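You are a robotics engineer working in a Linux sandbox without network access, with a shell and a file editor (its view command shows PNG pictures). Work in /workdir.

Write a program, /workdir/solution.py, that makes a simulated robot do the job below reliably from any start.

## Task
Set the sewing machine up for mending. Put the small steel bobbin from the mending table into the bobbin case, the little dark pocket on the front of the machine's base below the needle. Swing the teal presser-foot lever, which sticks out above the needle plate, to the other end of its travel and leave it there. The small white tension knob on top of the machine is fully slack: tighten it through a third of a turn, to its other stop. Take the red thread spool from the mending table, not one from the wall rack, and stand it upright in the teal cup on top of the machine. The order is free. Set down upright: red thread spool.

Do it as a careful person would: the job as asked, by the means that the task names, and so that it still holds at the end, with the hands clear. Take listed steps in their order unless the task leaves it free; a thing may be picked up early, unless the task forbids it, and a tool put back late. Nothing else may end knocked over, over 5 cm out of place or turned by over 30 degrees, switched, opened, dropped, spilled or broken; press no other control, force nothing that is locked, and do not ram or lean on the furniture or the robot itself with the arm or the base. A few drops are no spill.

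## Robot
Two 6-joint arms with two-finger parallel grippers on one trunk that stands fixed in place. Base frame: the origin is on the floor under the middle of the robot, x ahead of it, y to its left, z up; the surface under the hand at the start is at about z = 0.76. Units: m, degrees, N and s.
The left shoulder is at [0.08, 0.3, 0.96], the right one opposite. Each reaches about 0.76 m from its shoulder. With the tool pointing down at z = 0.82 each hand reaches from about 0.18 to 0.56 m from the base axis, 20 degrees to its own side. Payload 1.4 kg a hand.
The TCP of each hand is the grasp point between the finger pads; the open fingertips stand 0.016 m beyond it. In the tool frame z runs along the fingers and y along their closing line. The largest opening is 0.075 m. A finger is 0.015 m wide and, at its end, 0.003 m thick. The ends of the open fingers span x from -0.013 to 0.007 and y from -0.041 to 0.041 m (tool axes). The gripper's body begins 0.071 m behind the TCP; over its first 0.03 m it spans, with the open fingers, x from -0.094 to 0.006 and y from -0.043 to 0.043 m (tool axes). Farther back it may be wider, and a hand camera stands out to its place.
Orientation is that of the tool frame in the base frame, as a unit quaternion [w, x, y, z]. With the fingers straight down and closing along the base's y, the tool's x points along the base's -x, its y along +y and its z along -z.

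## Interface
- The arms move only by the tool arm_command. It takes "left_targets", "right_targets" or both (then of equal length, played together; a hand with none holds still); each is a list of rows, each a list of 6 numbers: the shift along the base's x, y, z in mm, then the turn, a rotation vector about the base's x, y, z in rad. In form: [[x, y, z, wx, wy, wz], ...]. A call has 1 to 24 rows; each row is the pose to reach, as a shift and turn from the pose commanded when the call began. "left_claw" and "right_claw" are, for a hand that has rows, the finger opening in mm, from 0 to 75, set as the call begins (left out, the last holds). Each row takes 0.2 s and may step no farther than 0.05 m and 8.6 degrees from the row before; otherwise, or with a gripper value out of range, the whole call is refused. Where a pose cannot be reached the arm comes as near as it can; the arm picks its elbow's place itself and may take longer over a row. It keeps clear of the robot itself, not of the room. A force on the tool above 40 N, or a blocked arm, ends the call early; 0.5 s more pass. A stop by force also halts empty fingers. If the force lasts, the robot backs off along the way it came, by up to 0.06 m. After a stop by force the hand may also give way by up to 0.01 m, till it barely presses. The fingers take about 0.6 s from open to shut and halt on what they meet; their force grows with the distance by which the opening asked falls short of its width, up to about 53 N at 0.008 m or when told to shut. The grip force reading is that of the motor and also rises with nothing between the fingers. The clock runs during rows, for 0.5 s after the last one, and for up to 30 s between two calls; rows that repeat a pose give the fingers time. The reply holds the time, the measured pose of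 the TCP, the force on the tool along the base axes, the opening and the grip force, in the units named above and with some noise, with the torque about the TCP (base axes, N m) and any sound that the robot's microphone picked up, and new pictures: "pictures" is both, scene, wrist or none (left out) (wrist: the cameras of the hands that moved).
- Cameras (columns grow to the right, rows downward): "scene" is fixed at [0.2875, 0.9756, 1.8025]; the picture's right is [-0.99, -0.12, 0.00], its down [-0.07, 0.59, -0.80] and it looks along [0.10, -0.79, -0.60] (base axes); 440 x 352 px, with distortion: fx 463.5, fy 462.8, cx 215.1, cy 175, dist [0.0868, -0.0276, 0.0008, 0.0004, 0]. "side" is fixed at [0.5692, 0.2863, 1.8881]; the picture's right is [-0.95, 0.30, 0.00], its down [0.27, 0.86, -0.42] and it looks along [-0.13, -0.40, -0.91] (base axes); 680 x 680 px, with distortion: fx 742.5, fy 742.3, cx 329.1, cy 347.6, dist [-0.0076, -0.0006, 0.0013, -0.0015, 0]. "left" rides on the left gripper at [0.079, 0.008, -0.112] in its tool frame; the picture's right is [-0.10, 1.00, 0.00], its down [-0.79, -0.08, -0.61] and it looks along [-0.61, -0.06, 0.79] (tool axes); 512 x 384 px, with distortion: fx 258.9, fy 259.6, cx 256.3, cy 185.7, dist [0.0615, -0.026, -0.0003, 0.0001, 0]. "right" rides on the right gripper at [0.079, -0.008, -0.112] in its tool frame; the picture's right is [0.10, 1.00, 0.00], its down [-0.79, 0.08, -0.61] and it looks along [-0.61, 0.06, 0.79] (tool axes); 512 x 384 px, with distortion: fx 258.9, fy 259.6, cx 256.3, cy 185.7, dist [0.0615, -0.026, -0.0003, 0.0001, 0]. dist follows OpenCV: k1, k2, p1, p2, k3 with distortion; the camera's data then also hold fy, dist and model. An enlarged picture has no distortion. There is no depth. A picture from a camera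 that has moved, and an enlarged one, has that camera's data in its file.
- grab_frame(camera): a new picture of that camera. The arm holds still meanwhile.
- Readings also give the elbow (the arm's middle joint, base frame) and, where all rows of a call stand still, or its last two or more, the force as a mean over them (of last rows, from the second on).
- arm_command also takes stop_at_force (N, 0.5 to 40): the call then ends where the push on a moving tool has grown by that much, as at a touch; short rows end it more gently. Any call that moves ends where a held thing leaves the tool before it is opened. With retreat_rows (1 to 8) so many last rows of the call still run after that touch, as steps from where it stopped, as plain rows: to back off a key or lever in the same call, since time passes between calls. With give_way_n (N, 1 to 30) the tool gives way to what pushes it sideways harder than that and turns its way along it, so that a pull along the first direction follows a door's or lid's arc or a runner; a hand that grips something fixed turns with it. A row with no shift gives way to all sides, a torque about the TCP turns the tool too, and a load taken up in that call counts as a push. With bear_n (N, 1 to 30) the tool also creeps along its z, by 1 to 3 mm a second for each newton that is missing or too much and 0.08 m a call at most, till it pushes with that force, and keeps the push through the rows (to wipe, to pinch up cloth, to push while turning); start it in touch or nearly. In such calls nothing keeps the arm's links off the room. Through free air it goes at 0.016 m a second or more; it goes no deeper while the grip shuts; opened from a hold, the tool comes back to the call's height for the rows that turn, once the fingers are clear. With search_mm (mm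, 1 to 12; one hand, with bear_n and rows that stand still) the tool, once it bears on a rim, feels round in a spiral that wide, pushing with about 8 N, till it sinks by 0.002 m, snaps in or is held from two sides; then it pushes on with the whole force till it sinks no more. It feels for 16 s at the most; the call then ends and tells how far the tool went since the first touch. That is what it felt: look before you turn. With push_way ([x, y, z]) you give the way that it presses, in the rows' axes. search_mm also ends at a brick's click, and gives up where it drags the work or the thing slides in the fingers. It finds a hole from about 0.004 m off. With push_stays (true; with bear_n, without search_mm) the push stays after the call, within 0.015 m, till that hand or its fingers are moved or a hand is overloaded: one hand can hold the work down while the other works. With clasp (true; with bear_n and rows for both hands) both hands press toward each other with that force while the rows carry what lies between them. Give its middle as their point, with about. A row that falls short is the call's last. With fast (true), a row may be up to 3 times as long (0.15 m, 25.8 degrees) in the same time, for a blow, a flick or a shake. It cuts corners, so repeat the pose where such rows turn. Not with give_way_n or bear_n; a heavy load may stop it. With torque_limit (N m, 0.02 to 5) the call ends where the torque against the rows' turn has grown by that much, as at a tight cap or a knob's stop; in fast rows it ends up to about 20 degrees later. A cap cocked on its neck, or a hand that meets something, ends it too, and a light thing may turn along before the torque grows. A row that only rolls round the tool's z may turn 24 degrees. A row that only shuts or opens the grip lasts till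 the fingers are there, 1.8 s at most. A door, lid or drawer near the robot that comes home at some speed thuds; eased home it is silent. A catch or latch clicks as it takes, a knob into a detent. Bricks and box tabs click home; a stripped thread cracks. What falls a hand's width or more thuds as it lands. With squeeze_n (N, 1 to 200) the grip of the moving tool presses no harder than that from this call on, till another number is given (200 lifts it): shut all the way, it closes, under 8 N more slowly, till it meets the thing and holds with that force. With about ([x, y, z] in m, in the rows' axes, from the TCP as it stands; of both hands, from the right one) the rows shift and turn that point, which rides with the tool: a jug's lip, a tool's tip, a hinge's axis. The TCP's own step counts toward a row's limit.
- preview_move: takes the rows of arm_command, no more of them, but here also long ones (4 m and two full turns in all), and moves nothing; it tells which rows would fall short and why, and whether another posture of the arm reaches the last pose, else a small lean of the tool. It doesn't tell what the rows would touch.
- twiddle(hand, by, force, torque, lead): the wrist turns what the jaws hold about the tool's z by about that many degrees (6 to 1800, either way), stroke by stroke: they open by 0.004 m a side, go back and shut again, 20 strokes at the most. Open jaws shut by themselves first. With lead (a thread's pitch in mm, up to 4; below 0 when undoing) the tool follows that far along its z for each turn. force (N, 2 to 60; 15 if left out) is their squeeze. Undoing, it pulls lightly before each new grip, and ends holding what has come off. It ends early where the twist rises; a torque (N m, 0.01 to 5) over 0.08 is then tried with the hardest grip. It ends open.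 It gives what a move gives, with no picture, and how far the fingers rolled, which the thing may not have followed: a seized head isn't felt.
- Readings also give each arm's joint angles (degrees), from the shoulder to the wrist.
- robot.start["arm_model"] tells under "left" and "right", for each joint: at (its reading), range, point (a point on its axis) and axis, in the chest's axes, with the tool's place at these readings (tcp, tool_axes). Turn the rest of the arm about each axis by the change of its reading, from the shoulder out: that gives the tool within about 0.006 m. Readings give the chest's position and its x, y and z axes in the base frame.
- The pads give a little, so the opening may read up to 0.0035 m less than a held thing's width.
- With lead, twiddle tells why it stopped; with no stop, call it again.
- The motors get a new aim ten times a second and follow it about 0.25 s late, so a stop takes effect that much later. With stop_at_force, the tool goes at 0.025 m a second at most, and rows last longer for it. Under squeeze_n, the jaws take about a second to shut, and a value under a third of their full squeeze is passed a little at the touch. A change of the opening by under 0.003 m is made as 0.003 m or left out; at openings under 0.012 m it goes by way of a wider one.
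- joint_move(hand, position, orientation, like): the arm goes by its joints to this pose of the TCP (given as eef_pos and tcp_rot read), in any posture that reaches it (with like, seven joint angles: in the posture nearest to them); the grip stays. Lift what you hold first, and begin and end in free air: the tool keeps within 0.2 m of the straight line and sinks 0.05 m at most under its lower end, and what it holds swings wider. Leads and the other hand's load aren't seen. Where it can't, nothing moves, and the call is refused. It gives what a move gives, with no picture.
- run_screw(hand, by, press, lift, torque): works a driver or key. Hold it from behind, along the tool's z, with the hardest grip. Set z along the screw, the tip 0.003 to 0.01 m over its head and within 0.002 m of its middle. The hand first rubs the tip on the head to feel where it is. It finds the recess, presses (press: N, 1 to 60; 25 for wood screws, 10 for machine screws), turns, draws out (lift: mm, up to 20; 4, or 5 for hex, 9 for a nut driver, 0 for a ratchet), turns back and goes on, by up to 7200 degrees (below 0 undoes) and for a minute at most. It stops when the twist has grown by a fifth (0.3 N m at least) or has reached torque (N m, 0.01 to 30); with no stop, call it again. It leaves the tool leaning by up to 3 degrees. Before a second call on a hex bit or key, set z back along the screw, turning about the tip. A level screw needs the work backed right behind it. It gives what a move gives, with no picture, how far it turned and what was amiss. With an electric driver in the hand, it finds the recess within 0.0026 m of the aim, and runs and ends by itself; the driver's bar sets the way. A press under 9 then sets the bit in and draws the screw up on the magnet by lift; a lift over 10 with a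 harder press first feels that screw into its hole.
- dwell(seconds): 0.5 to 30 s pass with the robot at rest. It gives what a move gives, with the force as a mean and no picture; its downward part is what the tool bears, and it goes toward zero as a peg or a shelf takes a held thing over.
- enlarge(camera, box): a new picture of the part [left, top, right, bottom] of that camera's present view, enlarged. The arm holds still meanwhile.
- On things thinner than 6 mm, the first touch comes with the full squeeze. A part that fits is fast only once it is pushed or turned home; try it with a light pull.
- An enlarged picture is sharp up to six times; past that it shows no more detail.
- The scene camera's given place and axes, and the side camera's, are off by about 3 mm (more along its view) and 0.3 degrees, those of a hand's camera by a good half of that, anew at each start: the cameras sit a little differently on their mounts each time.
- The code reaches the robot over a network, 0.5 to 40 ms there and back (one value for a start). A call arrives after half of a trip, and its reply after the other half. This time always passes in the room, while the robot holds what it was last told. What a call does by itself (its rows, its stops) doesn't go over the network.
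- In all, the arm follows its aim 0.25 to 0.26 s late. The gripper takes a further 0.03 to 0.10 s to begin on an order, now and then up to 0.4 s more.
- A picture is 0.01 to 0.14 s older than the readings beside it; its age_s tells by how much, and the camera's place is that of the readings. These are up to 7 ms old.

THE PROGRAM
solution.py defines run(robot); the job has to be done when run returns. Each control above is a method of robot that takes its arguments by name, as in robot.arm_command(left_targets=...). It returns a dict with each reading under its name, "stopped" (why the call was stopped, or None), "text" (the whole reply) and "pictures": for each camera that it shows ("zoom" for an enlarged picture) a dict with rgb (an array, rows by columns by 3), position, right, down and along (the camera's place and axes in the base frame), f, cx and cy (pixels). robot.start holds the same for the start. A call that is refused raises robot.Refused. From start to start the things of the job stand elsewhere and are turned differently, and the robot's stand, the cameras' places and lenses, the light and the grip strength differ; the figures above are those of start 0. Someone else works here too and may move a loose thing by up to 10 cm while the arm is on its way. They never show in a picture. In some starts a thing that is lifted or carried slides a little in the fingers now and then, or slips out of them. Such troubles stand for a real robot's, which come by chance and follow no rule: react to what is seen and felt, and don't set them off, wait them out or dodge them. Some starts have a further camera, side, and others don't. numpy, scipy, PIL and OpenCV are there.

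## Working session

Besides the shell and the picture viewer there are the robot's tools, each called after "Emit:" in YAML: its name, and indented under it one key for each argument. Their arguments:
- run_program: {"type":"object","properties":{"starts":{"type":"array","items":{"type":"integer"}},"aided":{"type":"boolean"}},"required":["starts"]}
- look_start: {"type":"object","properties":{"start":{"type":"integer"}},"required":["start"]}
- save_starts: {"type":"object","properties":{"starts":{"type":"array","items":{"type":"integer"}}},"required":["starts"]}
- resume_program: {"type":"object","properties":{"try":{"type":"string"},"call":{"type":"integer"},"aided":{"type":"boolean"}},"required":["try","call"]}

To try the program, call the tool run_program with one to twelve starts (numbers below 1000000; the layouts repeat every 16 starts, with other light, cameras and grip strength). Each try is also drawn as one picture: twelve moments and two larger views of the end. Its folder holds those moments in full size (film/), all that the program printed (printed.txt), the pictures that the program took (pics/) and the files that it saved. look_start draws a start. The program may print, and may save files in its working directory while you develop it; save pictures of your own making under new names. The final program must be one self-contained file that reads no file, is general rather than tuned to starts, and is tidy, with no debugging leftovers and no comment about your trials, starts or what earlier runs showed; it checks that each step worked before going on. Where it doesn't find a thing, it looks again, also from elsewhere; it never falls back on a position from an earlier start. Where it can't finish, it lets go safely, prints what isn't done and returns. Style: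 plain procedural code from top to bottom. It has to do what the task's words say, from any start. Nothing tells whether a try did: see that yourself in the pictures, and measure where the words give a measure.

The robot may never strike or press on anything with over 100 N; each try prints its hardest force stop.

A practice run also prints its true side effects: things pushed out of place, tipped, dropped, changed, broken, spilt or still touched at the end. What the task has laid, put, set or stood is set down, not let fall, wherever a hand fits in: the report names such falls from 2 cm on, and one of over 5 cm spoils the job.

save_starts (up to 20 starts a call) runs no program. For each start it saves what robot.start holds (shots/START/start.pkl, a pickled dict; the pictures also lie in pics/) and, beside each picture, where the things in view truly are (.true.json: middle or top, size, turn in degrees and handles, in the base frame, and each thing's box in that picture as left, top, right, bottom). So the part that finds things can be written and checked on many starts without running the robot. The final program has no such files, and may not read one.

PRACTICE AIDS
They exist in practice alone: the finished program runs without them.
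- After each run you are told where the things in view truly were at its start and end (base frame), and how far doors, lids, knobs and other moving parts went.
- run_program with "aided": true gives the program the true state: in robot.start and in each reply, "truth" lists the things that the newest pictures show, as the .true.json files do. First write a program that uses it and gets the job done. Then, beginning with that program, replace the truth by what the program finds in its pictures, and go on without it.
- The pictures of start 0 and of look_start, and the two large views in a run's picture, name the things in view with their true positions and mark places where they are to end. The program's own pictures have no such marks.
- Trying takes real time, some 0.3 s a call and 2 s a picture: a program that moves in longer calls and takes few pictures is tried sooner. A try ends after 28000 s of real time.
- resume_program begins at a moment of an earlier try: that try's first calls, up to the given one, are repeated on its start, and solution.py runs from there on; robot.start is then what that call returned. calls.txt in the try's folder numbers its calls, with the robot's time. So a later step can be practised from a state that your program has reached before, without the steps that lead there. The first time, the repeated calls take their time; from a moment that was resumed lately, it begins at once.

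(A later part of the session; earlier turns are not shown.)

Emit:
run_program:
  starts: [100,101,102,103,104,105,106,107,108,109,110,111]

```text
start 100: the program ran to its end; ended at 240 s after 181 calls; force stops 0; side effects: none; picture: runs/022_start100/film.png
truly, at the start (base frame, m): wound bobbin middle [0.468, -0.094, 0.766], turned -4.0 degrees; sewing machine bobbin case top [0.543, 0.046, 0.792], turned -90.0 degrees; sewing machine foot lever middle [0.589, 0.002, 0.948], turned to 0.0 degrees (shut 0.0, open 35.0); sewing machine tension dial middle [0.658, -0.04, 1.06], turned to 0.0 degrees (shut 0.0, open 120.0); red thread spool middle [0.463, -0.252, 0.787], turned 27.0 degrees; sewing machine spool cup top [0.668, -0.19, 1.052], turned -90.0 degrees; blue thread spool middle [0.448, -0.35, 0.787], turned 0.0 degrees; white thread spool middle [0.458, -0.39, 0.787], turned 0.0 degrees; denim patch middle [0.447, 0.243, 0.761], its own corners [[0.488, 0.166, 0.761], [0.513, 0.292, 0.761], [0.408, 0.319, 0.761], [0.384, 0.193, 0.761]], 100% lying open; sewing machine power switch middle [0.556, -0.25, 0.796], turned to -0.0 degrees (shut 0.0, open 20.0); sewing machine stitch dial middle [0.581, -0.225, 0.9], turned to 0.0 degrees (shut 0.0, open 120.0); sewing machine hand wheel middle [0.658, -0.302, 1.0], turned to -0.0 degrees (shut 0.0, open 360.0); bobbin winder spindle middle [0.6, -0.48, 0.8], turned to -0.0 degrees (shut 0.0, open 360.0); bobbin winder button middle [0.56, -0.52, 0.797], slid to -0.0 (shut 0.0, open 0.003); sewing machine middle [0.633, -0.1, 0.916], turned -90.0 degrees; bobbin winder middle [0.588, -0.52, 0.788], turned -90.0 degrees
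truly, at the end (base frame, m): wound bobbin middle [0.544, 0.047, 0.8], turned 35.0 degrees; sewing machine bobbin case top [0.543, 0.046, 0.792], turned -90.0 degrees; sewing machine foot lever middle [0.6, 0.002, 0.914], turned to 35.0 degrees (shut 0.0, open 35.0); sewing machine tension dial middle [0.658, -0.04, 1.06], turned to 120.0 degrees (shut 0.0, open 120.0); red thread spool middle [0.67, -0.191, 1.081], turned 40.0 degrees; sewing machine spool cup top [0.668, -0.19, 1.052], turned -90.0 degrees; blue thread spool middle [0.448, -0.35, 0.787], turned 0.0 degrees; white thread spool middle [0.458, -0.39, 0.787], turned 0.0 degrees; sewing machine stitch dial middle [0.581, -0.225, 0.9], turned to 0.0 degrees (shut 0.0, open 120.0); denim patch middle [0.447, 0.243, 0.761], its own corners [[0.488, 0.166, 0.761], [0.513, 0.292, 0.761], [0.408, 0.319, 0.761], [0.384, 0.193, 0.761]], 100% lying open; sewing machine power switch middle [0.556, -0.25, 0.796], turned to -0.0 degrees (shut 0.0, open 20.0); sewing machine hand wheel middle [0.658, -0.302, 1.0], turned to 0.0 degrees (shut 0.0, open 360.0); bobbin winder button middle [0.56, -0.52, 0.797], slid to -0.0 (shut 0.0, open 0.003); bobbin winder spindle middle [0.6, -0.48, 0.8], turned to -0.0 degrees (shut 0.0, open 360.0); sewing machine start button middle [0.604, 0.048, 0.94], slid to -0.0 (shut 0.0, open 0.003); sewing machine middle [0.633, -0.1, 0.916], turned -90.0 degrees
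truly, parts that move: sewing machine foot lever turns from 0 (shut) to 35 (open) degrees: 0 at the start, 0 to 35 on the way, 35 at the end; sewing machine tension dial turns from 0 (shut) to 120 (open) degrees: 0 at the start, 0 to 120 on the way, 120 at the end; sewing machine power switch turns from 0 (shut) to 20 (open) degrees: -0 at the start, -0 to -0 on the way, -0 at the end; sewing machine stitch dial turns from 0 (shut) to 120 (open) degrees: 0 at the start, 0 to 0 on the way, 0 at the end; sewing machine hand wheel turns from 0 (shut) to 360 (open) degrees: -0 at the start, -0 to -0 on the way, 0 at the end; bobbin winder spindle turns from 0 (shut) to 360 (open) degrees: -0 at the start, -0 to -0 on the way, -0 at the end; bobbin winder button slides from 0 (shut) to 3 (open) mm: -0 at the start, -0 to -0 on the way, -0 at the end; sewing machine start button slides from 0 (shut) to 3 (open) mm: -0 at the start, -0 to -0 on the way, -0 at the end

start 101: the program ran to its end; ended at 236 s after 177 calls; force stops 0; side effects: none; picture: runs/022_start101/film.png
truly, at the start (base frame, m): wound bobbin middle [0.367, 0.032, 0.766], turned -172.0 degrees; sewing machine bobbin case top [0.493, 0.096, 0.792], turned -90.0 degrees; sewing machine foot lever middle [0.539, 0.052, 0.948], turned to 0.0 degrees (shut 0.0, open 35.0); sewing machine tension dial middle [0.608, 0.01, 1.06], turned to 0.0 degrees (shut 0.0, open 120.0); red thread spool middle [0.295, -0.113, 0.787], turned -155.0 degrees; sewing machine spool cup top [0.618, -0.14, 1.052], turned -90.0 degrees; blue thread spool middle [0.398, -0.3, 0.787], turned 0.0 degrees; white thread spool middle [0.408, -0.34, 0.787], turned 0.0 degrees; denim patch middle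 [0.397, 0.293, 0.761], its own corners [[0.438, 0.216, 0.761], [0.463, 0.342, 0.761], [0.358, 0.369, 0.761], [0.334, 0.243, 0.761]], 100% lying open; sewing machine power switch middle [0.506, -0.2, 0.796], turned to -0.0 degrees (shut 0.0, open 20.0); sewing machine stitch dial middle [0.531, -0.175, 0.9], turned to 0.0 degrees (shut 0.0, open 120.0); bobbin winder button middle [0.51, -0.47, 0.797], slid to -0.0 (shut 0.0, open 0.003); bobbin winder middle [0.538, -0.47, 0.788], turned -90.0 degrees; sewing machine hand wheel middle [0.608, -0.252, 1.0], turned to -0.0 degrees (shut 0.0, open 360.0); sewing machine middle [0.583, -0.05, 0.916], turned -90.0 degrees; sewing machine start button middle [0.554, 0.098, 0.94], slid to -0.0 (shut 0.0, open 0.003)
truly, at the end (base frame, m): wound bobbin middle [0.492, 0.099, 0.8], turned -126.0 degrees; sewing machine bobbin case top [0.493, 0.096, 0.792], turned -90.0 degrees; sewing machine foot lever middle [0.55, 0.052, 0.914], turned to 35.0 degrees (shut 0.0, open 35.0); sewing machine tension dial middle [0.608, 0.01, 1.06], turned to 120.0 degrees (shut 0.0, open 120.0); red thread spool middle [0.617, -0.141, 1.081], turned 128.0 degrees; sewing machine spool cup top [0.618, -0.14, 1.052], turned -90.0 degrees; blue thread spool middle [0.398, -0.3, 0.787], turned 0.0 degrees; white thread spool middle [0.408, -0.34, 0.787], turned 0.0 degrees; sewing machine stitch dial middle [0.531, -0.175, 0.9], turned to 0.0 degrees (shut 0.0, open 120.0); sewing machine hand wheel middle [0.608, -0.252, 1.0], turned to -0.0 degrees (shut 0.0, open 360.0); sewing machine power switch middle [0.506, -0.2, 0.796], turned to -0.0 degrees (shut 0.0, open 20.0); denim patch middle [0.397, 0.293, 0.761], its own corners [[0.438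, 0.216, 0.761], [0.463, 0.342, 0.761], [0.358, 0.369, 0.761], [0.334, 0.243, 0.761]], 100% lying open; bobbin winder button middle [0.51, -0.47, 0.797], slid to -0.0 (shut 0.0, open 0.003); bobbin winder spindle middle [0.55, -0.43, 0.8], turned to -0.0 degrees (shut 0.0, open 360.0); bobbin winder middle [0.538, -0.47, 0.788], turned -90.0 degrees; sewing machine middle [0.583, -0.05, 0.916], turned -90.0 degrees
truly, parts that move: sewing machine foot lever turns from 0 (shut) to 35 (open) degrees: 0 at the start, 0 to 35 on the way, 35 at the end; sewing machine tension dial turns from 0 (shut) to 120 (open) degrees: 0 at the start, 0 to 120 on the way, 120 at the end; sewing machine power switch turns from 0 (shut) to 20 (open) degrees: -0 at the start, -0 to -0 on the way, -0 at the end; sewing machine stitch dial turns from 0 (shut) to 120 (open) degrees: 0 at the start, 0 to 0 on the way, 0 at the end; bobbin winder button slides from 0 (shut) to 3 (open) mm: -0 at the start, -0 to -0 on the way, -0 at the end; sewing machine hand wheel turns from 0 (shut) to 360 (open) degrees: -0 at the start, -0 to -0 on the way, -0 at the end; sewing machine start button slides from 0 (shut) to 3 (open) mm: -0 at the start, -0 to -0 on the way, -0 at the end; sewing machine needle bar slides from 0 (shut) to 24 (open) mm: -0 at the start, -0 to -0 on the way, -0 at the end

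start 102: the program ran to its end; ended at 265 s after 199 calls; force stops 0; side effects: none; picture: runs/022_start102/film.png
truly, at the start (base frame, m): wound bobbin middle [0.472, 0.004, 0.766], turned 135.0 degrees; sewing machine bobbin case top [0.543, 0.096, 0.792], turned -90.0 degrees; sewing machine foot lever middle [0.589, 0.052, 0.948], turned to 0.0 degrees (shut 0.0, open 35.0); sewing machine tension dial middle [0.658, 0.01, 1.06], turned to 0.0 degrees (shut 0.0, open 120.0); red thread spool middle [0.447, -0.111, 0.787], turned 175.0 degrees; sewing machine spool cup top [0.668, -0.14, 1.052], turned -90.0 degrees; blue thread spool middle [0.448, -0.3, 0.787], turned 0.0 degrees; white thread spool middle [0.458, -0.34, 0.787], turned 0.0 degrees; denim patch middle [0.447, 0.293, 0.761], its own corners [[0.488, 0.216, 0.761], [0.513, 0.342, 0.761], [0.408, 0.369, 0.761], [0.384, 0.243, 0.761]], 100% lying open; sewing machine power switch middle [0.556, -0.2, 0.796], turned to -0.0 degrees (shut 0.0, open 20.0); sewing machine stitch dial middle [0.581, -0.175, 0.9], turned to 0.0 degrees (shut 0.0, open 120.0); bobbin winder button middle [0.56, -0.47, 0.797], slid to -0.0 (shut 0.0, open 0.003); bobbin winder spindle middle [0.6, -0.43, 0.8], turned to -0.0 degrees (shut 0.0, open 360.0); bobbin winder middle [0.588, -0.47, 0.788], turned -90.0 degrees; sewing machine hand wheel middle [0.658, -0.252, 1.0], turned to -0.0 degrees (shut 0.0, open 360.0); sewing machine start button middle [0.604, 0.098, 0.94], slid to -0.0 (shut 0.0, open 0.003)
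truly, at the end (base frame, m): wound bobbin middle [0.543, 0.096, 0.8], turned 174.0 degrees; sewing machine bobbin case top [0.543, 0.096, 0.792], turned -90.0 degrees; sewing machine foot lever middle [0.6, 0.052, 0.914], turned to 35.0 degrees (shut 0.0, open 35.0); sewing machine tension dial middle [0.658, 0.01, 1.06], turned to 120.0 degrees (shut 0.0, open 120.0); red thread spool middle [0.671, -0.141, 1.081], turned 168.0 degrees; sewing machine spool cup top [0.668, -0.14, 1.052], turned -90.0 degrees; blue thread spool middle [0.448, -0.3, 0.787], turned 0.0 degrees; white thread spool middle [0.458, -0.34, 0.787], turned 0.0 degrees; denim patch middle [0.447, 0.293, 0.761], its own corners [[0.488, 0.216, 0.761], [0.513, 0.342, 0.761], [0.408, 0.369, 0.761], [0.384, 0.243, 0.761]], 100% lying open; sewing machine stitch dial middle [0.581, -0.175, 0.9], turned to 0.0 degrees (shut 0.0, open 120.0); sewing machine power switch middle [0.556, -0.2, 0.796], turned to -0.0 degrees (shut 0.0, open 20.0); sewing machine hand wheel middle [0.658, -0.252, 1.0], turned to 0.0 degrees (shut 0.0, open 360.0); sewing machine start button middle [0.604, 0.098, 0.94], slid to -0.0 (shut 0.0, open 0.003); bobbin winder button middle [0.56, -0.47, 0.797], slid to -0.0 (shut 0.0, open 0.003); bobbin winder spindle middle [0.6, -0.43, 0.8], turned to -0.0 degrees (shut 0.0, open 360.0); sewing machine needle bar middle [0.636, 0.096, 0.914], slid to -0.0 (shut 0.0, open 0.024)
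truly, parts that move: sewing machine foot lever turns from 0 (shut) to 35 (open) degrees: 0 at the start, 0 to 35 on the way, 35 at the end; sewing machine tension dial turns from 0 (shut) to 120 (open) degrees: 0 at the start, 0 to 120 on the way, 120 at the end; sewing machine power switch turns from 0 (shut) to 20 (open) degrees: -0 at the start, -0 to -0 on the way, -0 at the end; sewing machine stitch dial turns from 0 (shut) to 120 (open) degrees: 0 at the start, 0 to 0 on the way, 0 at the end; bobbin winder button slides from 0 (shut) to 3 (open) mm: -0 at the start, -0 to -0 on the way, -0 at the end; bobbin winder spindle turns from 0 (shut) to 360 (open) degrees: -0 at the start, -0 to -0 on the way, -0 at the end; sewing machine hand wheel turns from 0 (shut) to 360 (open) degrees: -0 at the start, -0 to -0 on the way, 0 at the end; sewing machine start button slides from 0 (shut) to 3 (open) mm: -0 at the start, -0 to -0 on the way, -0 at the end

start 103: the program ran to its end; ended at 230 s after 175 calls; force stops 0; side effects: none; picture: runs/022_start103/film.png
truly, at the start (base frame, m): wound bobbin middle [0.362, 0.004, 0.766], turned 137.0 degrees; sewing machine bobbin case top [0.493, 0.096, 0.792], turned -90.0 degrees; sewing machine foot lever middle [0.539, 0.052, 0.948], turned to 0.0 degrees (shut 0.0, open 35.0); sewing machine tension dial middle [0.608, 0.01, 1.06], turned to 0.0 degrees (shut 0.0, open 120.0); red thread spool middle [0.319, -0.13, 0.787], turned -34.0 degrees; sewing machine spool cup top [0.618, -0.14, 1.052], turned -90.0 degrees; blue thread spool middle [0.398, -0.3, 0.787], turned 0.0 degrees; white thread spool middle [0.408, -0.34, 0.787], turned 0.0 degrees; denim patch middle [0.397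, 0.293, 0.761], its own corners [[0.438, 0.216, 0.761], [0.463, 0.342, 0.761], [0.358, 0.369, 0.761], [0.334, 0.243, 0.761]], 100% lying open; sewing machine power switch middle [0.506, -0.2, 0.796], turned to -0.0 degrees (shut 0.0, open 20.0); sewing machine stitch dial middle [0.531, -0.175, 0.9], turned to 0.0 degrees (shut 0.0, open 120.0); bobbin winder spindle middle [0.55, -0.43, 0.8], turned to -0.0 degrees (shut 0.0, open 360.0); bobbin winder button middle [0.51, -0.47, 0.797], slid to -0.0 (shut 0.0, open 0.003); sewing machine hand wheel middle [0.608, -0.252, 1.0], turned to -0.0 degrees (shut 0.0, open 360.0); bobbin winder middle [0.538, -0.47, 0.788], turned -90.0 degrees; sewing machine middle [0.583, -0.05, 0.916], turned -90.0 degrees
truly, at the end (base frame, m): wound bobbin middle [0.492, 0.097, 0.8], turned 175.0 degrees; sewing machine bobbin case top [0.493, 0.096, 0.792], turned -90.0 degrees; sewing machine foot lever middle [0.55, 0.052, 0.914], turned to 35.0 degrees (shut 0.0, open 35.0); sewing machine tension dial middle [0.608, 0.01, 1.06], turned to 120.0 degrees (shut 0.0, open 120.0); red thread spool middle [0.619, -0.139, 1.081], turned -97.0 degrees; sewing machine spool cup top [0.618, -0.14, 1.052], turned -90.0 degrees; blue thread spool middle [0.398, -0.3, 0.787], turned 0.0 degrees; white thread spool middle [0.408, -0.34, 0.787], turned 0.0 degrees; sewing machine stitch dial middle [0.531, -0.175, 0.9], turned to 0.0 degrees (shut 0.0, open 120.0); sewing machine hand wheel middle [0.608, -0.252, 1.0], turned to -0.0 degrees (shut 0.0, open 360.0); sewing machine power switch middle [0.506, -0.2, 0.796], turned to -0.0 degrees (shut 0.0, open 20.0); denim patch middle [0.397, 0.293, 0.761], its own corners [[0.438, 0.216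, 0.761], [0.463, 0.342, 0.761], [0.358, 0.369, 0.761], [0.334, 0.243, 0.761]], 100% lying open; bobbin winder button middle [0.51, -0.47, 0.797], slid to -0.0 (shut 0.0, open 0.003); bobbin winder spindle middle [0.55, -0.43, 0.8], turned to -0.0 degrees (shut 0.0, open 360.0); bobbin winder middle [0.538, -0.47, 0.788], turned -90.0 degrees; sewing machine middle [0.583, -0.05, 0.916], turned -90.0 degrees
truly, parts that move: sewing machine foot lever turns from 0 (shut) to 35 (open) degrees: 0 at the start, 0 to 35 on the way, 35 at the end; sewing machine tension dial turns from 0 (shut) to 120 (open) degrees: 0 at the start, 0 to 120 on the way, 120 at the end; sewing machine power switch turns from 0 (shut) to 20 (open) degrees: -0 at the start, -0 to -0 on the way, -0 at the end; sewing machine stitch dial turns from 0 (shut) to 120 (open) degrees: 0 at the start, 0 to 0 on the way, 0 at the end; bobbin winder spindle turns from 0 (shut) to 360 (open) degrees: -0 at the start, -0 to -0 on the way, -0 at the end; bobbin winder button slides from 0 (shut) to 3 (open) mm: -0 at the start, -0 to -0 on the way, -0 at the end; sewing machine hand wheel turns from 0 (shut) to 360 (open) degrees: -0 at the start, -0 to -0 on the way, -0 at the end; sewing machine needle bar slides from 0 (shut) to 24 (open) mm: -0 at the start, -0 to -0 on the way, -0 at the end

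start 104: the program ran to its end; ended at 222 s after 172 calls; force stops 0; side effects: none; picture: runs/022_start104/film.png
truly, at the start (base frame, m): wound bobbin middle [0.395, -0.038, 0.766], turned -174.0 degrees; sewing machine bobbin case top [0.493, 0.096, 0.792], turned -90.0 degrees; sewing machine foot lever middle [0.539, 0.052, 0.948], turned to 0.0 degrees (shut 0.0, open 35.0); sewing machine tension dial middle [0.608, 0.01, 1.06], turned to 0.0 degrees (shut 0.0, open 120.0); red thread spool middle [0.431, -0.202, 0.787], turned 71.0 degrees; sewing machine spool cup top [0.618, -0.14, 1.052], turned -90.0 degrees; blue thread spool middle [0.398, -0.3, 0.787], turned 0.0 degrees; white thread spool middle [0.408, -0.34, 0.787], turned 0.0 degrees; denim patch middle [0.397, 0.293, 0.761], its own corners [[0.438, 0.216, 0.761], [0.463, 0.342, 0.761], [0.358, 0.369, 0.761], [0.334, 0.243, 0.761]], 100% lying open; sewing machine power switch middle [0.506, -0.2, 0.796], turned to -0.0 degrees (shut 0.0, open 20.0); sewing machine stitch dial middle [0.531, -0.175, 0.9], turned to 0.0 degrees (shut 0.0, open 120.0); bobbin winder spindle middle [0.55, -0.43, 0.8], turned to -0.0 degrees (shut 0.0, open 360.0); bobbin winder button middle [0.51, -0.47, 0.797], slid to -0.0 (shut 0.0, open 0.003); sewing machine hand wheel middle [0.608, -0.252, 1.0], turned to -0.0 degrees (shut 0.0, open 360.0); bobbin winder middle [0.538, -0.47, 0.788], turned -90.0 degrees; sewing machine middle [0.583, -0.05, 0.916], turned -90.0 degrees
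truly, at the end (base frame, m): wound bobbin middle [0.49, 0.099, 0.8], turned -120.0 degrees; sewing machine bobbin case top [0.493, 0.096, 0.792], turned -90.0 degrees; sewing machine foot lever middle [0.55, 0.052, 0.914], turned to 35.0 degrees (shut 0.0, open 35.0); sewing machine tension dial middle [0.608, 0.01, 1.06], turned to 120.0 degrees (shut 0.0, open 120.0); red thread spool middle [0.62, -0.141, 1.081], turned 96.0 degrees; sewing machine spool cup top [0.618, -0.14, 1.052], turned -90.0 degrees; blue thread spool middle [0.398, -0.3, 0.787], turned 0.0 degrees; white thread spool middle [0.408, -0.34, 0.787], turned 0.0 degrees; sewing machine stitch dial middle [0.531, -0.175, 0.9], turned to 0.0 degrees (shut 0.0, open 120.0); sewing machine hand wheel middle [0.608, -0.252, 1.0], turned to -0.0 degrees (shut 0.0, open 360.0); sewing machine power switch middle [0.506, -0.2, 0.796], turned to -0.0 degrees (shut 0.0, open 20.0); denim patch middle [0.397, 0.293, 0.761], its own corners [[0.438, 0.216, 0.761], [0.463, 0.342, 0.761], [0.358, 0.369, 0.761], [0.334, 0.243, 0.761]], 100% lying open; bobbin winder button middle [0.51, -0.47, 0.797], slid to -0.0 (shut 0.0, open 0.003); bobbin winder spindle middle [0.55, -0.43, 0.8], turned to -0.0 degrees (shut 0.0, open 360.0); bobbin winder middle [0.538, -0.47, 0.788], turned -90.0 degrees; sewing machine middle [0.583, -0.05, 0.916], turned -90.0 degrees
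truly, parts that move: sewing machine foot lever turns from 0 (shut) to 35 (open) degrees: 0 at the start, 0 to 35 on the way, 35 at the end; sewing machine tension dial turns from 0 (shut) to 120 (open) degrees: 0 at the start, 0 to 120 on the way, 120 at the end; sewing machine power switch turns from 0 (shut) to 20 (open) degrees: -0 at the start, -0 to -0 on the way, -0 at the end; sewing machine stitch dial turns from 0 (shut) to 120 (open) degrees: 0 at the start, 0 to 0 on the way, 0 at the end; bobbin winder spindle turns from 0 (shut) to 360 (open) degrees: -0 at the start, -0 to -0 on the way, -0 at the end; bobbin winder button slides from 0 (shut) to 3 (open) mm: -0 at the start, -0 to -0 on the way, -0 at the end; sewing machine hand wheel turns from 0 (shut) to 360 (open) degrees: -0 at the start, -0 to -0 on the way, -0 at the end; sewing machine needle bar slides from 0 (shut) to 24 (open) mm: -0 at the start, -0 to -0 on the way, -0 at the end

start 105: the program ran to its end; ended at 235 s after 183 calls; force stops 0; side effects: none; picture: runs/022_start105/film.png
truly, at the start (base frame, m): wound bobbin middle [0.457, 0.002, 0.766], turned 68.0 degrees; sewing machine bobbin case top [0.543, 0.096, 0.792], turned -90.0 degrees; sewing machine foot lever middle [0.589, 0.052, 0.948], turned to 0.0 degrees (shut 0.0, open 35.0); sewing machine tension dial middle [0.658, 0.01, 1.06], turned to 0.0 degrees (shut 0.0, open 120.0); red thread spool middle [0.453, -0.121, 0.787], turned -126.0 degrees; sewing machine spool cup top [0.668, -0.14, 1.052], turned -90.0 degrees; blue thread spool middle [0.448, -0.3, 0.787], turned 0.0 degrees; white thread spool middle [0.458, -0.34, 0.787], turned 0.0 degrees; denim patch middle [0.447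, 0.293, 0.761], its own corners [[0.488, 0.216, 0.761], [0.513, 0.342, 0.761], [0.408, 0.369, 0.761], [0.384, 0.243, 0.761]], 100% lying open; sewing machine power switch middle [0.556, -0.2, 0.796], turned to -0.0 degrees (shut 0.0, open 20.0); sewing machine stitch dial middle [0.581, -0.175, 0.9], turned to 0.0 degrees (shut 0.0, open 120.0); bobbin winder button middle [0.56, -0.47, 0.797], slid to -0.0 (shut 0.0, open 0.003); bobbin winder spindle middle [0.6, -0.43, 0.8], turned to -0.0 degrees (shut 0.0, open 360.0); bobbin winder middle [0.588, -0.47, 0.788], turned -90.0 degrees; sewing machine hand wheel middle [0.658, -0.252, 1.0], turned to -0.0 degrees (shut 0.0, open 360.0); sewing machine needle bar middle [0.636, 0.096, 0.914], slid to -0.0 (shut 0.0, open 0.024)
truly, at the end (base frame, m): wound bobbin middle [0.541, 0.096, 0.8], turned 105.0 degrees; sewing machine bobbin case top [0.543, 0.096, 0.792], turned -90.0 degrees; sewing machine foot lever middle [0.6, 0.052, 0.914], turned to 35.0 degrees (shut 0.0, open 35.0); sewing machine tension dial middle [0.658, 0.01, 1.06], turned to 120.0 degrees (shut 0.0, open 120.0); red thread spool middle [0.668, -0.14, 1.081], turned -136.0 degrees; sewing machine spool cup top [0.668, -0.14, 1.052], turned -90.0 degrees; blue thread spool middle [0.448, -0.3, 0.787], turned 0.0 degrees; white thread spool middle [0.458, -0.34, 0.787], turned 0.0 degrees; denim patch middle [0.447, 0.293, 0.761], its own corners [[0.488, 0.216, 0.761], [0.513, 0.342, 0.761], [0.408, 0.369, 0.761], [0.384, 0.243, 0.761]], 100% lying open; sewing machine stitch dial middle [0.581, -0.175, 0.9], turned to 0.0 degrees (shut 0.0, open 120.0); sewing machine power switch middle [0.556, -0.2, 0.796], turned to -0.0 degrees (shut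 0.0, open 20.0); sewing machine hand wheel middle [0.658, -0.252, 1.0], turned to -0.0 degrees (shut 0.0, open 360.0); sewing machine start button middle [0.604, 0.098, 0.94], slid to -0.0 (shut 0.0, open 0.003); bobbin winder button middle [0.56, -0.47, 0.797], slid to -0.0 (shut 0.0, open 0.003); bobbin winder spindle middle [0.6, -0.43, 0.8], turned to -0.0 degrees (shut 0.0, open 360.0); sewing machine needle bar middle [0.636, 0.096, 0.914], slid to -0.0 (shut 0.0, open 0.024)
truly, parts that move: sewing machine foot lever turns from 0 (shut) to 35 (open) degrees: 0 at the start, 0 to 35 on the way, 35 at the end; sewing machine tension dial turns from 0 (shut) to 120 (open) degrees: 0 at the start, 0 to 120 on the way, 120 at the end; sewing machine power switch turns from 0 (shut) to 20 (open) degrees: -0 at the start, -0 to -0 on the way, -0 at the end; sewing machine stitch dial turns from 0 (shut) to 120 (open) degrees: 0 at the start, 0 to 0 on the way, 0 at the end; bobbin winder button slides from 0 (shut) to 3 (open) mm: -0 at the start, -0 to -0 on the way, -0 at the end; bobbin winder spindle turns from 0 (shut) to 360 (open) degrees: -0 at the start, -0 to -0 on the way, -0 at the end; sewing machine hand wheel turns from 0 (shut) to 360 (open) degrees: -0 at the start, -0 to -0 on the way, -0 at the end; sewing machine needle bar slides from 0 (shut) to 24 (open) mm: -0 at the start, -0 to -0 on the way, -0 at the end

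start 106: the program ran to its end; ended at 235 s after 178 calls; force stops 0; side effects: none; picture: runs/022_start106/film.png
truly, at the start (base frame, m): wound bobbin middle [0.477, 0.0, 0.766], turned -108.0 degrees; sewing machine bobbin case top [0.543, 0.046, 0.792], turned -90.0 degrees; sewing machine foot lever middle [0.589, 0.002, 0.948], turned to 0.0 degrees (shut 0.0, open 35.0); sewing machine tension dial middle [0.658, -0.04, 1.06], turned to 0.0 degrees (shut 0.0, open 120.0); red thread spool middle [0.449, -0.145, 0.787], turned 145.0 degrees; sewing machine spool cup top [0.668, -0.19, 1.052], turned -90.0 degrees; blue thread spool middle [0.448, -0.35, 0.787], turned 0.0 degrees; denim patch middle [0.447, 0.243, 0.761], its own corners [[0.488, 0.166, 0.761], [0.513, 0.292, 0.761], [0.408, 0.319, 0.761], [0.384, 0.193, 0.761]], 100% lying open; white thread spool middle [0.458, -0.39, 0.787], turned 0.0 degrees; sewing machine power switch middle [0.556, -0.25, 0.796], turned to -0.0 degrees (shut 0.0, open 20.0); sewing machine stitch dial middle [0.581, -0.225, 0.9], turned to 0.0 degrees (shut 0.0, open 120.0); bobbin winder spindle middle [0.6, -0.48, 0.8], turned to -0.0 degrees (shut 0.0, open 360.0); bobbin winder button middle [0.56, -0.52, 0.797], slid to -0.0 (shut 0.0, open 0.003); sewing machine hand wheel middle [0.658, -0.302, 1.0], turned to -0.0 degrees (shut 0.0, open 360.0); bobbin winder middle [0.588, -0.52, 0.788], turned -90.0 degrees; sewing machine middle [0.633, -0.1, 0.916], turned -90.0 degrees
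truly, at the end (base frame, m): wound bobbin middle [0.542, 0.047, 0.8], turned -66.0 degrees; sewing machine bobbin case top [0.543, 0.046, 0.792], turned -90.0 degrees; sewing machine foot lever middle [0.6, 0.002, 0.914], turned to 35.0 degrees (shut 0.0, open 35.0); sewing machine tension dial middle [0.658, -0.04, 1.06], turned to 120.0 degrees (shut 0.0, open 120.0); red thread spool middle [0.669, -0.19, 1.081], turned 133.0 degrees; sewing machine spool cup top [0.668, -0.19, 1.052], turned -90.0 degrees; blue thread spool middle [0.448, -0.35, 0.787], turned 0.0 degrees; white thread spool middle [0.458, -0.39, 0.787], turned 0.0 degrees; denim patch middle [0.447, 0.243, 0.761], its own corners [[0.488, 0.166, 0.761], [0.513, 0.292, 0.761], [0.408, 0.319, 0.761], [0.384, 0.193, 0.761]], 100% lying open; sewing machine stitch dial middle [0.581, -0.225, 0.9], turned to 0.0 degrees (shut 0.0, open 120.0); sewing machine power switch middle [0.556, -0.25, 0.796], turned to -0.0 degrees (shut 0.0, open 20.0); sewing machine hand wheel middle [0.658, -0.302, 1.0], turned to 0.0 degrees (shut 0.0, open 360.0); bobbin winder button middle [0.56, -0.52, 0.797], slid to -0.0 (shut 0.0, open 0.003); sewing machine start button middle [0.604, 0.048, 0.94], slid to -0.0 (shut 0.0, open 0.003); bobbin winder spindle middle [0.6, -0.48, 0.8], turned to -0.0 degrees (shut 0.0, open 360.0); sewing machine middle [0.633, -0.1, 0.916], turned -90.0 degrees
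truly, parts that move: sewing machine foot lever turns from 0 (shut) to 35 (open) degrees: 0 at the start, 0 to 35 on the way, 35 at the end; sewing machine tension dial turns from 0 (shut) to 120 (open) degrees: 0 at the start, 0 to 120 on the way, 120 at the end; sewing machine power switch turns from 0 (shut) to 20 (open) degrees: -0 at the start, -0 to -0 on the way, -0 at the end; sewing machine stitch dial turns from 0 (shut) to 120 (open) degrees: 0 at the start, 0 to 0 on the way, 0 at the end; bobbin winder spindle turns from 0 (shut) to 360 (open) degrees: -0 at the start, -0 to -0 on the way, -0 at the end; bobbin winder button slides from 0 (shut) to 3 (open) mm: -0 at the start, -0 to -0 on the way, -0 at the end; sewing machine hand wheel turns from 0 (shut) to 360 (open) degrees: -0 at the start, -0 to -0 on the way, 0 at the end; sewing machine needle bar slides from 0 (shut) to 24 (open) mm: -0 at the start, -0 to -0 on the way, -0 at the end

start 107: the program ran to its end; ended at 225 s after 170 calls; force stops 0; side effects: none; picture: runs/022_start107/film.png
truly, at the start (base frame, m): wound bobbin middle [0.361, 0.163, 0.766], turned 36.0 degrees; sewing machine bobbin case top [0.493, 0.146, 0.792], turned -90.0 degrees; sewing machine foot lever middle [0.539, 0.102, 0.948], turned to 0.0 degrees (shut 0.0, open 35.0); sewing machine tension dial middle [0.608, 0.06, 1.06], turned to 0.0 degrees (shut 0.0, open 120.0); red thread spool middle [0.309, -0.129, 0.787], turned 71.0 degrees; sewing machine spool cup top [0.618, -0.09, 1.052], turned -90.0 degrees; white thread spool middle [0.408, -0.29, 0.787], turned 0.0 degrees; blue thread spool middle [0.398, -0.25, 0.787], turned 0.0 degrees; denim patch middle [0.397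, 0.343, 0.761], its own corners [[0.438, 0.266, 0.761], [0.463, 0.392, 0.761], [0.358, 0.419, 0.761], [0.334, 0.293, 0.761]], 100% lying open; bobbin winder button middle [0.51, -0.42, 0.797], slid to -0.0 (shut 0.0, open 0.003); bobbin winder spindle middle [0.55, -0.38, 0.8], turned to -0.0 degrees (shut 0.0, open 360.0); sewing machine power switch middle [0.506, -0.15, 0.796], turned to -0.0 degrees (shut 0.0, open 20.0); bobbin winder middle [0.538, -0.42, 0.788], turned -90.0 degrees; sewing machine stitch dial middle [0.531, -0.125, 0.9], turned to 0.0 degrees (shut 0.0, open 120.0); sewing machine hand wheel middle [0.608, -0.202, 1.0], turned to -0.0 degrees (shut 0.0, open 360.0); sewing machine middle [0.583, 0.0, 0.916], turned -90.0 degrees
truly, at the end (base frame, m): wound bobbin middle [0.491, 0.148, 0.8], turned 80.0 degrees; sewing machine bobbin case top [0.493, 0.146, 0.792], turned -90.0 degrees; sewing machine foot lever middle [0.55, 0.102, 0.914], turned to 35.0 degrees (shut 0.0, open 35.0); sewing machine tension dial middle [0.608, 0.06, 1.06], turned to 120.0 degrees (shut 0.0, open 120.0); red thread spool middle [0.619, -0.09, 1.081], turned 25.0 degrees; sewing machine spool cup top [0.618, -0.09, 1.052], turned -90.0 degrees; white thread spool middle [0.408, -0.29, 0.787], turned 0.0 degrees; blue thread spool middle [0.398, -0.25, 0.787], turned 0.0 degrees; sewing machine stitch dial middle [0.531, -0.125, 0.9], turned to 0.0 degrees (shut 0.0, open 120.0); sewing machine hand wheel middle [0.608, -0.202, 1.0], turned to 0.0 degrees (shut 0.0, open 360.0); denim patch middle [0.397, 0.343, 0.761], its own corners [[0.438, 0.266, 0.761], [0.463, 0.392, 0.761], [0.358, 0.419, 0.761], [0.334, 0.293, 0.761]], 100% lying open; bobbin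 winder button middle [0.51, -0.42, 0.797], slid to -0.0 (shut 0.0, open 0.003); bobbin winder spindle middle [0.55, -0.38, 0.8], turned to -0.0 degrees (shut 0.0, open 360.0); sewing machine power switch middle [0.506, -0.15, 0.796], turned to -0.0 degrees (shut 0.0, open 20.0); bobbin winder middle [0.538, -0.42, 0.788], turned -90.0 degrees; sewing machine start button middle [0.554, 0.148, 0.94], slid to -0.0 (shut 0.0, open 0.003)
truly, parts that move: sewing machine foot lever turns from 0 (shut) to 35 (open) degrees: 0 at the start, 0 to 35 on the way, 35 at the end; sewing machine tension dial turns from 0 (shut) to 120 (open) degrees: 0 at the start, 0 to 120 on the way, 120 at the end; bobbin winder button slides from 0 (shut) to 3 (open) mm: -0 at the start, -0 to -0 on the way, -0 at the end; bobbin winder spindle turns from 0 (shut) to 360 (open) degrees: -0 at the start, -0 to -0 on the way, -0 at the end; sewing machine power switch turns from 0 (shut) to 20 (open) degrees: -0 at the start, -0 to -0 on the way, -0 at the end; sewing machine stitch dial turns from 0 (shut) to 120 (open) degrees: 0 at the start, 0 to 0 on the way, 0 at the end; sewing machine hand wheel turns from 0 (shut) to 360 (open) degrees: -0 at the start, -0 to -0 on the way, 0 at the end; sewing machine start button slides from 0 (shut) to 3 (open) mm: -0 at the start, -0 to -0 on the way, -0 at the end

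start 108: the program ran to its end; ended at 254 s after 192 calls; force stops 0; side effects: none; picture: runs/022_start108/film.png
truly, at the start (base frame, m): wound bobbin middle [0.411, 0.115, 0.766], turned 37.0 degrees; sewing machine bobbin case top [0.543, 0.146, 0.792], turned -90.0 degrees; sewing machine foot lever middle [0.589, 0.102, 0.948], turned to 0.0 degrees (shut 0.0, open 35.0); sewing machine tension dial middle [0.658, 0.06, 1.06], turned to 0.0 degrees (shut 0.0, open 120.0); red thread spool middle [0.388, -0.142, 0.787], turned -60.0 degrees; sewing machine spool cup top [0.668, -0.09, 1.052], turned -90.0 degrees; white thread spool middle [0.458, -0.29, 0.787], turned 0.0 degrees; blue thread spool middle [0.448, -0.25, 0.787], turned 0.0 degrees; denim patch middle [0.447, 0.343, 0.761], its own corners [[0.488, 0.266, 0.761], [0.513, 0.392, 0.761], [0.408, 0.419, 0.761], [0.384, 0.293, 0.761]], 100% lying open; bobbin winder button middle [0.56, -0.42, 0.797], slid to -0.0 (shut 0.0, open 0.003); sewing machine power switch middle [0.556, -0.15, 0.796], turned to -0.0 degrees (shut 0.0, open 20.0); bobbin winder spindle middle [0.6, -0.38, 0.8], turned to -0.0 degrees (shut 0.0, open 360.0); bobbin winder middle [0.588, -0.42, 0.788], turned -90.0 degrees; sewing machine stitch dial middle [0.581, -0.125, 0.9], turned to 0.0 degrees (shut 0.0, open 120.0); sewing machine hand wheel middle [0.658, -0.202, 1.0], turned to -0.0 degrees (shut 0.0, open 360.0); button blank middle [0.508, -0.62, 0.763], turned 0.0 degrees
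truly, at the end (base frame, m): wound bobbin middle [0.541, 0.146, 0.8], turned 52.0 degrees; sewing machine bobbin case top [0.543, 0.146, 0.792], turned -90.0 degrees; sewing machine foot lever middle [0.6, 0.102, 0.914], turned to 35.0 degrees (shut 0.0, open 35.0); sewing machine tension dial middle [0.658, 0.06, 1.06], turned to 120.0 degrees (shut 0.0, open 120.0); red thread spool middle [0.671, -0.088, 1.081], turned -76.0 degrees; sewing machine spool cup top [0.668, -0.09, 1.052], turned -90.0 degrees; white thread spool middle [0.458, -0.29, 0.787], turned 0.0 degrees; blue thread spool middle [0.448, -0.25, 0.787], turned 0.0 degrees; denim patch middle [0.447, 0.343, 0.761], its own corners [[0.488, 0.266, 0.761], [0.513, 0.392, 0.761], [0.408, 0.419, 0.761], [0.384, 0.293, 0.761]], 100% lying open; sewing machine stitch dial middle [0.581, -0.125, 0.9], turned to 0.0 degrees (shut 0.0, open 120.0); sewing machine start button middle [0.604, 0.148, 0.94], slid to -0.0 (shut 0.0, open 0.003); bobbin winder button middle [0.56, -0.42, 0.797], slid to -0.0 (shut 0.0, open 0.003); sewing machine hand wheel middle [0.658, -0.202, 1.0], turned to 0.0 degrees (shut 0.0, open 360.0); sewing machine power switch middle [0.556, -0.15, 0.796], turned to -0.0 degrees (shut 0.0, open 20.0); bobbin winder spindle middle [0.6, -0.38, 0.8], turned to -0.0 degrees (shut 0.0, open 360.0); sewing machine needle bar middle [0.636, 0.146, 0.914], slid to -0.0 (shut 0.0, open 0.024)
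truly, parts that move: sewing machine foot lever turns from 0 (shut) to 35 (open) degrees: 0 at the start, 0 to 35 on the way, 35 at the end; sewing machine tension dial turns from 0 (shut) to 120 (open) degrees: 0 at the start, 0 to 120 on the way, 120 at the end; bobbin winder button slides from 0 (shut) to 3 (open) mm: -0 at the start, -0 to -0 on the way, -0 at the end; sewing machine power switch turns from 0 (shut) to 20 (open) degrees: -0 at the start, -0 to -0 on the way, -0 at the end; bobbin winder spindle turns from 0 (shut) to 360 (open) degrees: -0 at the start, -0 to -0 on the way, -0 at the end; sewing machine stitch dial turns from 0 (shut) to 120 (open) degrees: 0 at the start, 0 to 0 on the way, 0 at the end; sewing machine hand wheel turns from 0 (shut) to 360 (open) degrees: -0 at the start, -0 to -0 on the way, 0 at the end; sewing machine start button slides from 0 (shut) to 3 (open) mm: -0 at the start, -0 to -0 on the way, -0 at the end

start 109: the program ran to its end; ended at 242 s after 193 calls; force stops 0; side effects: none; picture: runs/022_start109/film.png
truly, at the start (base frame, m): wound bobbin middle [0.483, 0.127, 0.766], turned 60.0 degrees; sewing machine bobbin case top [0.543, 0.196, 0.792], turned -90.0 degrees; sewing machine foot lever middle [0.589, 0.152, 0.948], turned to 0.0 degrees (shut 0.0, open 35.0); sewing machine tension dial middle [0.658, 0.11, 1.06], turned to 0.0 degrees (shut 0.0, open 120.0); red thread spool middle [0.388, -0.132, 0.787], turned 31.0 degrees; sewing machine spool cup top [0.668, -0.04, 1.052], turned -90.0 degrees; white thread spool middle [0.458, -0.24, 0.787], turned 0.0 degrees; blue thread spool middle [0.448, -0.2, 0.787], turned 0.0 degrees; denim patch middle [0.447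, 0.393, 0.761], its own corners [[0.488, 0.316, 0.761], [0.513, 0.442, 0.761], [0.408, 0.469, 0.761], [0.384, 0.343, 0.761]], 100% lying open; bobbin winder button middle [0.56, -0.37, 0.797], slid to -0.0 (shut 0.0, open 0.003); bobbin winder spindle middle [0.6, -0.33, 0.8], turned to -0.0 degrees (shut 0.0, open 360.0); bobbin winder middle [0.588, -0.37, 0.788], turned -90.0 degrees; sewing machine start button middle [0.604, 0.198, 0.94], slid to -0.0 (shut 0.0, open 0.003); sewing machine power switch middle [0.556, -0.1, 0.796], turned to -0.0 degrees (shut 0.0, open 20.0); sewing machine stitch dial middle [0.581, -0.075, 0.9], turned to 0.0 degrees (shut 0.0, open 120.0); button blank middle [0.508, -0.57, 0.763], turned 0.0 degrees
truly, at the end (base frame, m): wound bobbin middle [0.543, 0.195, 0.8], turned 76.0 degrees; sewing machine bobbin case top [0.543, 0.196, 0.792], turned -90.0 degrees; sewing machine foot lever middle [0.6, 0.152, 0.914], turned to 35.0 degrees (shut 0.0, open 35.0); sewing machine tension dial middle [0.658, 0.11, 1.06], turned to 120.0 degrees (shut 0.0, open 120.0); red thread spool middle [0.671, -0.039, 1.081], turned 12.0 degrees; sewing machine spool cup top [0.668, -0.04, 1.052], turned -90.0 degrees; white thread spool middle [0.458, -0.24, 0.787], turned 0.0 degrees; blue thread spool middle [0.448, -0.2, 0.787], turned 0.0 degrees; denim patch middle [0.447, 0.393, 0.761], its own corners [[0.488, 0.316, 0.761], [0.513, 0.442, 0.761], [0.408, 0.469, 0.761], [0.384, 0.343, 0.761]], 100% lying open; sewing machine start button middle [0.604, 0.198, 0.94], slid to -0.0 (shut 0.0, open 0.003); bobbin winder button middle [0.56, -0.37, 0.797], slid to -0.0 (shut 0.0, open 0.003); sewing machine needle bar middle [0.636, 0.196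, 0.914], slid to -0.0 (shut 0.0, open 0.024); bobbin winder spindle middle [0.6, -0.33, 0.8], turned to -0.0 degrees (shut 0.0, open 360.0); bobbin winder middle [0.588, -0.37, 0.788], turned -90.0 degrees; sewing machine stitch dial middle [0.581, -0.075, 0.9], turned to 0.0 degrees (shut 0.0, open 120.0); sewing machine hand wheel middle [0.658, -0.152, 1.0], turned to 0.0 degrees (shut 0.0, open 360.0)
truly, parts that move: sewing machine foot lever turns from 0 (shut) to 35 (open) degrees: 0 at the start, 0 to 35 on the way, 35 at the end; sewing machine tension dial turns from 0 (shut) to 120 (open) degrees: 0 at the start, 0 to 120 on the way, 120 at the end; bobbin winder button slides from 0 (shut) to 3 (open) mm: -0 at the start, -0 to -0 on the way, -0 at the end; bobbin winder spindle turns from 0 (shut) to 360 (open) degrees: -0 at the start, -0 to -0 on the way, -0 at the end; sewing machine start button slides from 0 (shut) to 3 (open) mm: -0 at the start, -0 to -0 on the way, -0 at the end; sewing machine power switch turns from 0 (shut) to 20 (open) degrees: -0 at the start, -0 to -0 on the way, -0 at the end; sewing machine stitch dial turns from 0 (shut) to 120 (open) degrees: 0 at the start, 0 to 0 on the way, 0 at the end; sewing machine hand wheel turns from 0 (shut) to 360 (open) degrees: -0 at the start, -0 to -0 on the way, 0 at the end
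70 Trouble: the red spool is no longer where it was

start 110: the program ran to its end; ended at 224 s after 170 calls; force stops 0; side effects: none; picture: runs/022_start110/film.png
truly, at the start (base frame, m): wound bobbin middle [0.426, 0.108, 0.766], turned 110.0 degrees; sewing machine bobbin case top [0.543, 0.096, 0.792], turned -90.0 degrees; sewing machine foot lever middle [0.589, 0.052, 0.948], turned to 0.0 degrees (shut 0.0, open 35.0); sewing machine tension dial middle [0.658, 0.01, 1.06], turned to 0.0 degrees (shut 0.0, open 120.0); red thread spool middle [0.492, -0.018, 0.787], turned -60.0 degrees; sewing machine spool cup top [0.668, -0.14, 1.052], turned -90.0 degrees; blue thread spool middle [0.448, -0.3, 0.787], turned 0.0 degrees; white thread spool middle [0.458, -0.34, 0.787], turned 0.0 degrees; denim patch middle [0.447, 0.293, 0.761], its own corners [[0.488, 0.216, 0.761], [0.513, 0.342, 0.761], [0.408, 0.369, 0.761], [0.384, 0.243, 0.761]], 100% lying open; sewing machine power switch middle [0.556, -0.2, 0.796], turned to -0.0 degrees (shut 0.0, open 20.0); sewing machine stitch dial middle [0.581, -0.175, 0.9], turned to 0.0 degrees (shut 0.0, open 120.0); bobbin winder button middle [0.56, -0.47, 0.797], slid to -0.0 (shut 0.0, open 0.003); bobbin winder spindle middle [0.6, -0.43, 0.8], turned to -0.0 degrees (shut 0.0, open 360.0); bobbin winder middle [0.588, -0.47, 0.788], turned -90.0 degrees; sewing machine hand wheel middle [0.658, -0.252, 1.0], turned to -0.0 degrees (shut 0.0, open 360.0); sewing machine needle bar middle [0.636, 0.096, 0.914], slid to -0.0 (shut 0.0, open 0.024)
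truly, at the end (base frame, m): wound bobbin middle [0.543, 0.097, 0.8], turned 133.0 degrees; sewing machine bobbin case top [0.543, 0.096, 0.792], turned -90.0 degrees; sewing machine foot lever middle [0.6, 0.052, 0.914], turned to 35.0 degrees (shut 0.0, open 35.0); sewing machine tension dial middle [0.658, 0.01, 1.06], turned to 119.5 degrees (shut 0.0, open 120.0); red thread spool middle [0.669, -0.141, 1.081], turned -78.0 degrees; sewing machine spool cup top [0.668, -0.14, 1.052], turned -90.0 degrees; blue thread spool middle [0.448, -0.3, 0.787], turned 0.0 degrees; white thread spool middle [0.458, -0.34, 0.787], turned 0.0 degrees; denim patch middle [0.447, 0.293, 0.761], its own corners [[0.488, 0.216, 0.761], [0.513, 0.342, 0.761], [0.408, 0.369, 0.761], [0.384, 0.243, 0.761]], 100% lying open; sewing machine stitch dial middle [0.581, -0.175, 0.9], turned to 0.0 degrees (shut 0.0, open 120.0); sewing machine power switch middle [0.556, -0.2, 0.796], turned to -0.0 degrees (shut 0.0, open 20.0); sewing machine hand wheel middle [0.658, -0.252, 1.0], turned to -0.0 degrees (shut 0.0, open 360.0); sewing machine start button middle [0.604, 0.098, 0.94], slid to -0.0 (shut 0.0, open 0.003); bobbin winder button middle [0.56, -0.47, 0.797], slid to -0.0 (shut 0.0, open 0.003); bobbin winder spindle middle [0.6, -0.43, 0.8], turned to -0.0 degrees (shut 0.0, open 360.0); bobbin winder middle [0.588, -0.47, 0.788], turned -90.0 degrees
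truly, parts that move: sewing machine foot lever turns from 0 (shut) to 35 (open) degrees: 0 at the start, 0 to 35 on the way, 35 at the end; sewing machine tension dial turns from 0 (shut) to 120 (open) degrees: 0 at the start, 0 to 119.5 on the way, 119.5 at the end; sewing machine power switch turns from 0 (shut) to 20 (open) degrees: -0 at the start, -0 to -0 on the way, -0 at the end; sewing machine stitch dial turns from 0 (shut) to 120 (open) degrees: 0 at the start, 0 to 0 on the way, 0 at the end; bobbin winder button slides from 0 (shut) to 3 (open) mm: -0 at the start, -0 to -0 on the way, -0 at the end; bobbin winder spindle turns from 0 (shut) to 360 (open) degrees: -0 at the start, -0 to -0 on the way, -0 at the end; sewing machine hand wheel turns from 0 (shut) to 360 (open) degrees: -0 at the start, -0 to -0 on the way, -0 at the end; sewing machine needle bar slides from 0 (shut) to 24 (open) mm: -0 at the start, -0 to -0 on the way, -0 at the end

start 111: the program ran to its end; ended at 377 s after 276 calls; force stops 0; side effects: none; picture: runs/022_start111/film.png
truly, at the start (base frame, m): wound bobbin middle [0.544, -0.015, 0.766], turned -169.0 degrees; sewing machine bobbin case top [0.593, 0.046, 0.792], turned -90.0 degrees; sewing machine foot lever middle [0.639, 0.002, 0.948], turned to 0.0 degrees (shut 0.0, open 35.0); sewing machine tension dial middle [0.708, -0.04, 1.06], turned to 0.0 degrees (shut 0.0, open 120.0); red thread spool middle [0.497, -0.018, 0.787], turned -66.0 degrees; sewing machine spool cup top [0.718, -0.19, 1.052], turned -90.0 degrees; blue thread spool middle [0.498, -0.35, 0.787], turned 0.0 degrees; denim patch middle [0.497, 0.243, 0.761], its own corners [[0.538, 0.166, 0.761],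 [0.563, 0.292, 0.761], [0.458, 0.319, 0.761], [0.434, 0.193, 0.761]], 100% lying open; white thread spool middle [0.508, -0.39, 0.787], turned 0.0 degrees; sewing machine power switch middle [0.606, -0.25, 0.796], turned to -0.0 degrees (shut 0.0, open 20.0); sewing machine stitch dial middle [0.631, -0.225, 0.9], turned to 0.0 degrees (shut 0.0, open 120.0); bobbin winder button middle [0.61, -0.52, 0.797], slid to -0.0 (shut 0.0, open 0.003); bobbin winder spindle middle [0.65, -0.48, 0.8], turned to -0.0 degrees (shut 0.0, open 360.0); sewing machine hand wheel middle [0.708, -0.302, 1.0], turned to -0.0 degrees (shut 0.0, open 360.0); bobbin winder middle [0.638, -0.52, 0.788], turned -90.0 degrees; sewing machine middle [0.683, -0.1, 0.916], turned -90.0 degrees
truly, at the end (base frame, m): wound bobbin middle [0.592, 0.048, 0.8], turned 171.0 degrees; sewing machine bobbin case top [0.593, 0.046, 0.792], turned -90.0 degrees; sewing machine foot lever middle [0.65, 0.002, 0.914], turned to 35.0 degrees (shut 0.0, open 35.0); sewing machine tension dial middle [0.708, -0.04, 1.06], turned to 120.0 degrees (shut 0.0, open 120.0); red thread spool middle [0.721, -0.189, 1.081], turned -70.0 degrees; sewing machine spool cup top [0.718, -0.19, 1.052], turned -90.0 degrees; blue thread spool middle [0.498, -0.35, 0.787], turned 0.0 degrees; white thread spool middle [0.508, -0.39, 0.787], turned 0.0 degrees; denim patch middle [0.497, 0.243, 0.761], its own corners [[0.538, 0.166, 0.761], [0.563, 0.292, 0.761], [0.458, 0.319, 0.761], [0.434, 0.193, 0.761]], 100% lying open; sewing machine stitch dial middle [0.631, -0.225, 0.9], turned to 0.0 degrees (shut 0.0, open 120.0); sewing machine power switch middle [0.606, -0.25, 0.796], turned to -0.0 degrees (shut 0.0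, open 20.0); sewing machine hand wheel middle [0.708, -0.302, 1.0], turned to 0.0 degrees (shut 0.0, open 360.0); bobbin winder button middle [0.61, -0.52, 0.797], slid to -0.0 (shut 0.0, open 0.003); bobbin winder spindle middle [0.65, -0.48, 0.8], turned to -0.0 degrees (shut 0.0, open 360.0); sewing machine start button middle [0.654, 0.048, 0.94], slid to -0.0 (shut 0.0, open 0.003); sewing machine middle [0.683, -0.1, 0.916], turned -90.0 degrees
truly, parts that move: sewing machine foot lever turns from 0 (shut) to 35 (open) degrees: 0 at the start, 0 to 35 on the way, 35 at the end; sewing machine tension dial turns from 0 (shut) to 120 (open) degrees: 0 at the start, 0 to 120 on the way, 120 at the end; sewing machine power switch turns from 0 (shut) to 20 (open) degrees: -0 at the start, -0 to -0 on the way, -0 at the end; sewing machine stitch dial turns from 0 (shut) to 120 (open) degrees: 0 at the start, 0 to 0 on the way, 0 at the end; bobbin winder button slides from 0 (shut) to 3 (open) mm: -0 at the start, -0 to -0 on the way, -0 at the end; bobbin winder spindle turns from 0 (shut) to 360 (open) degrees: -0 at the start, -0 to -0 on the way, -0 at the end; sewing machine hand wheel turns from 0 (shut) to 360 (open) degrees: -0 at the start, -0 to -0 on the way, 0 at the end; sewing machine needle bar slides from 0 (shut) to 24 (open) mm: -0 at the start, -0 to -0 on the way, -0 at the end
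142 Trouble: the lever did not go to its end
169 Trouble: the lever did not go to its end
246 Trouble: the lever did not go to its end
272 Trouble: the lever did not go to its end
277 Not done: presser-foot lever
```

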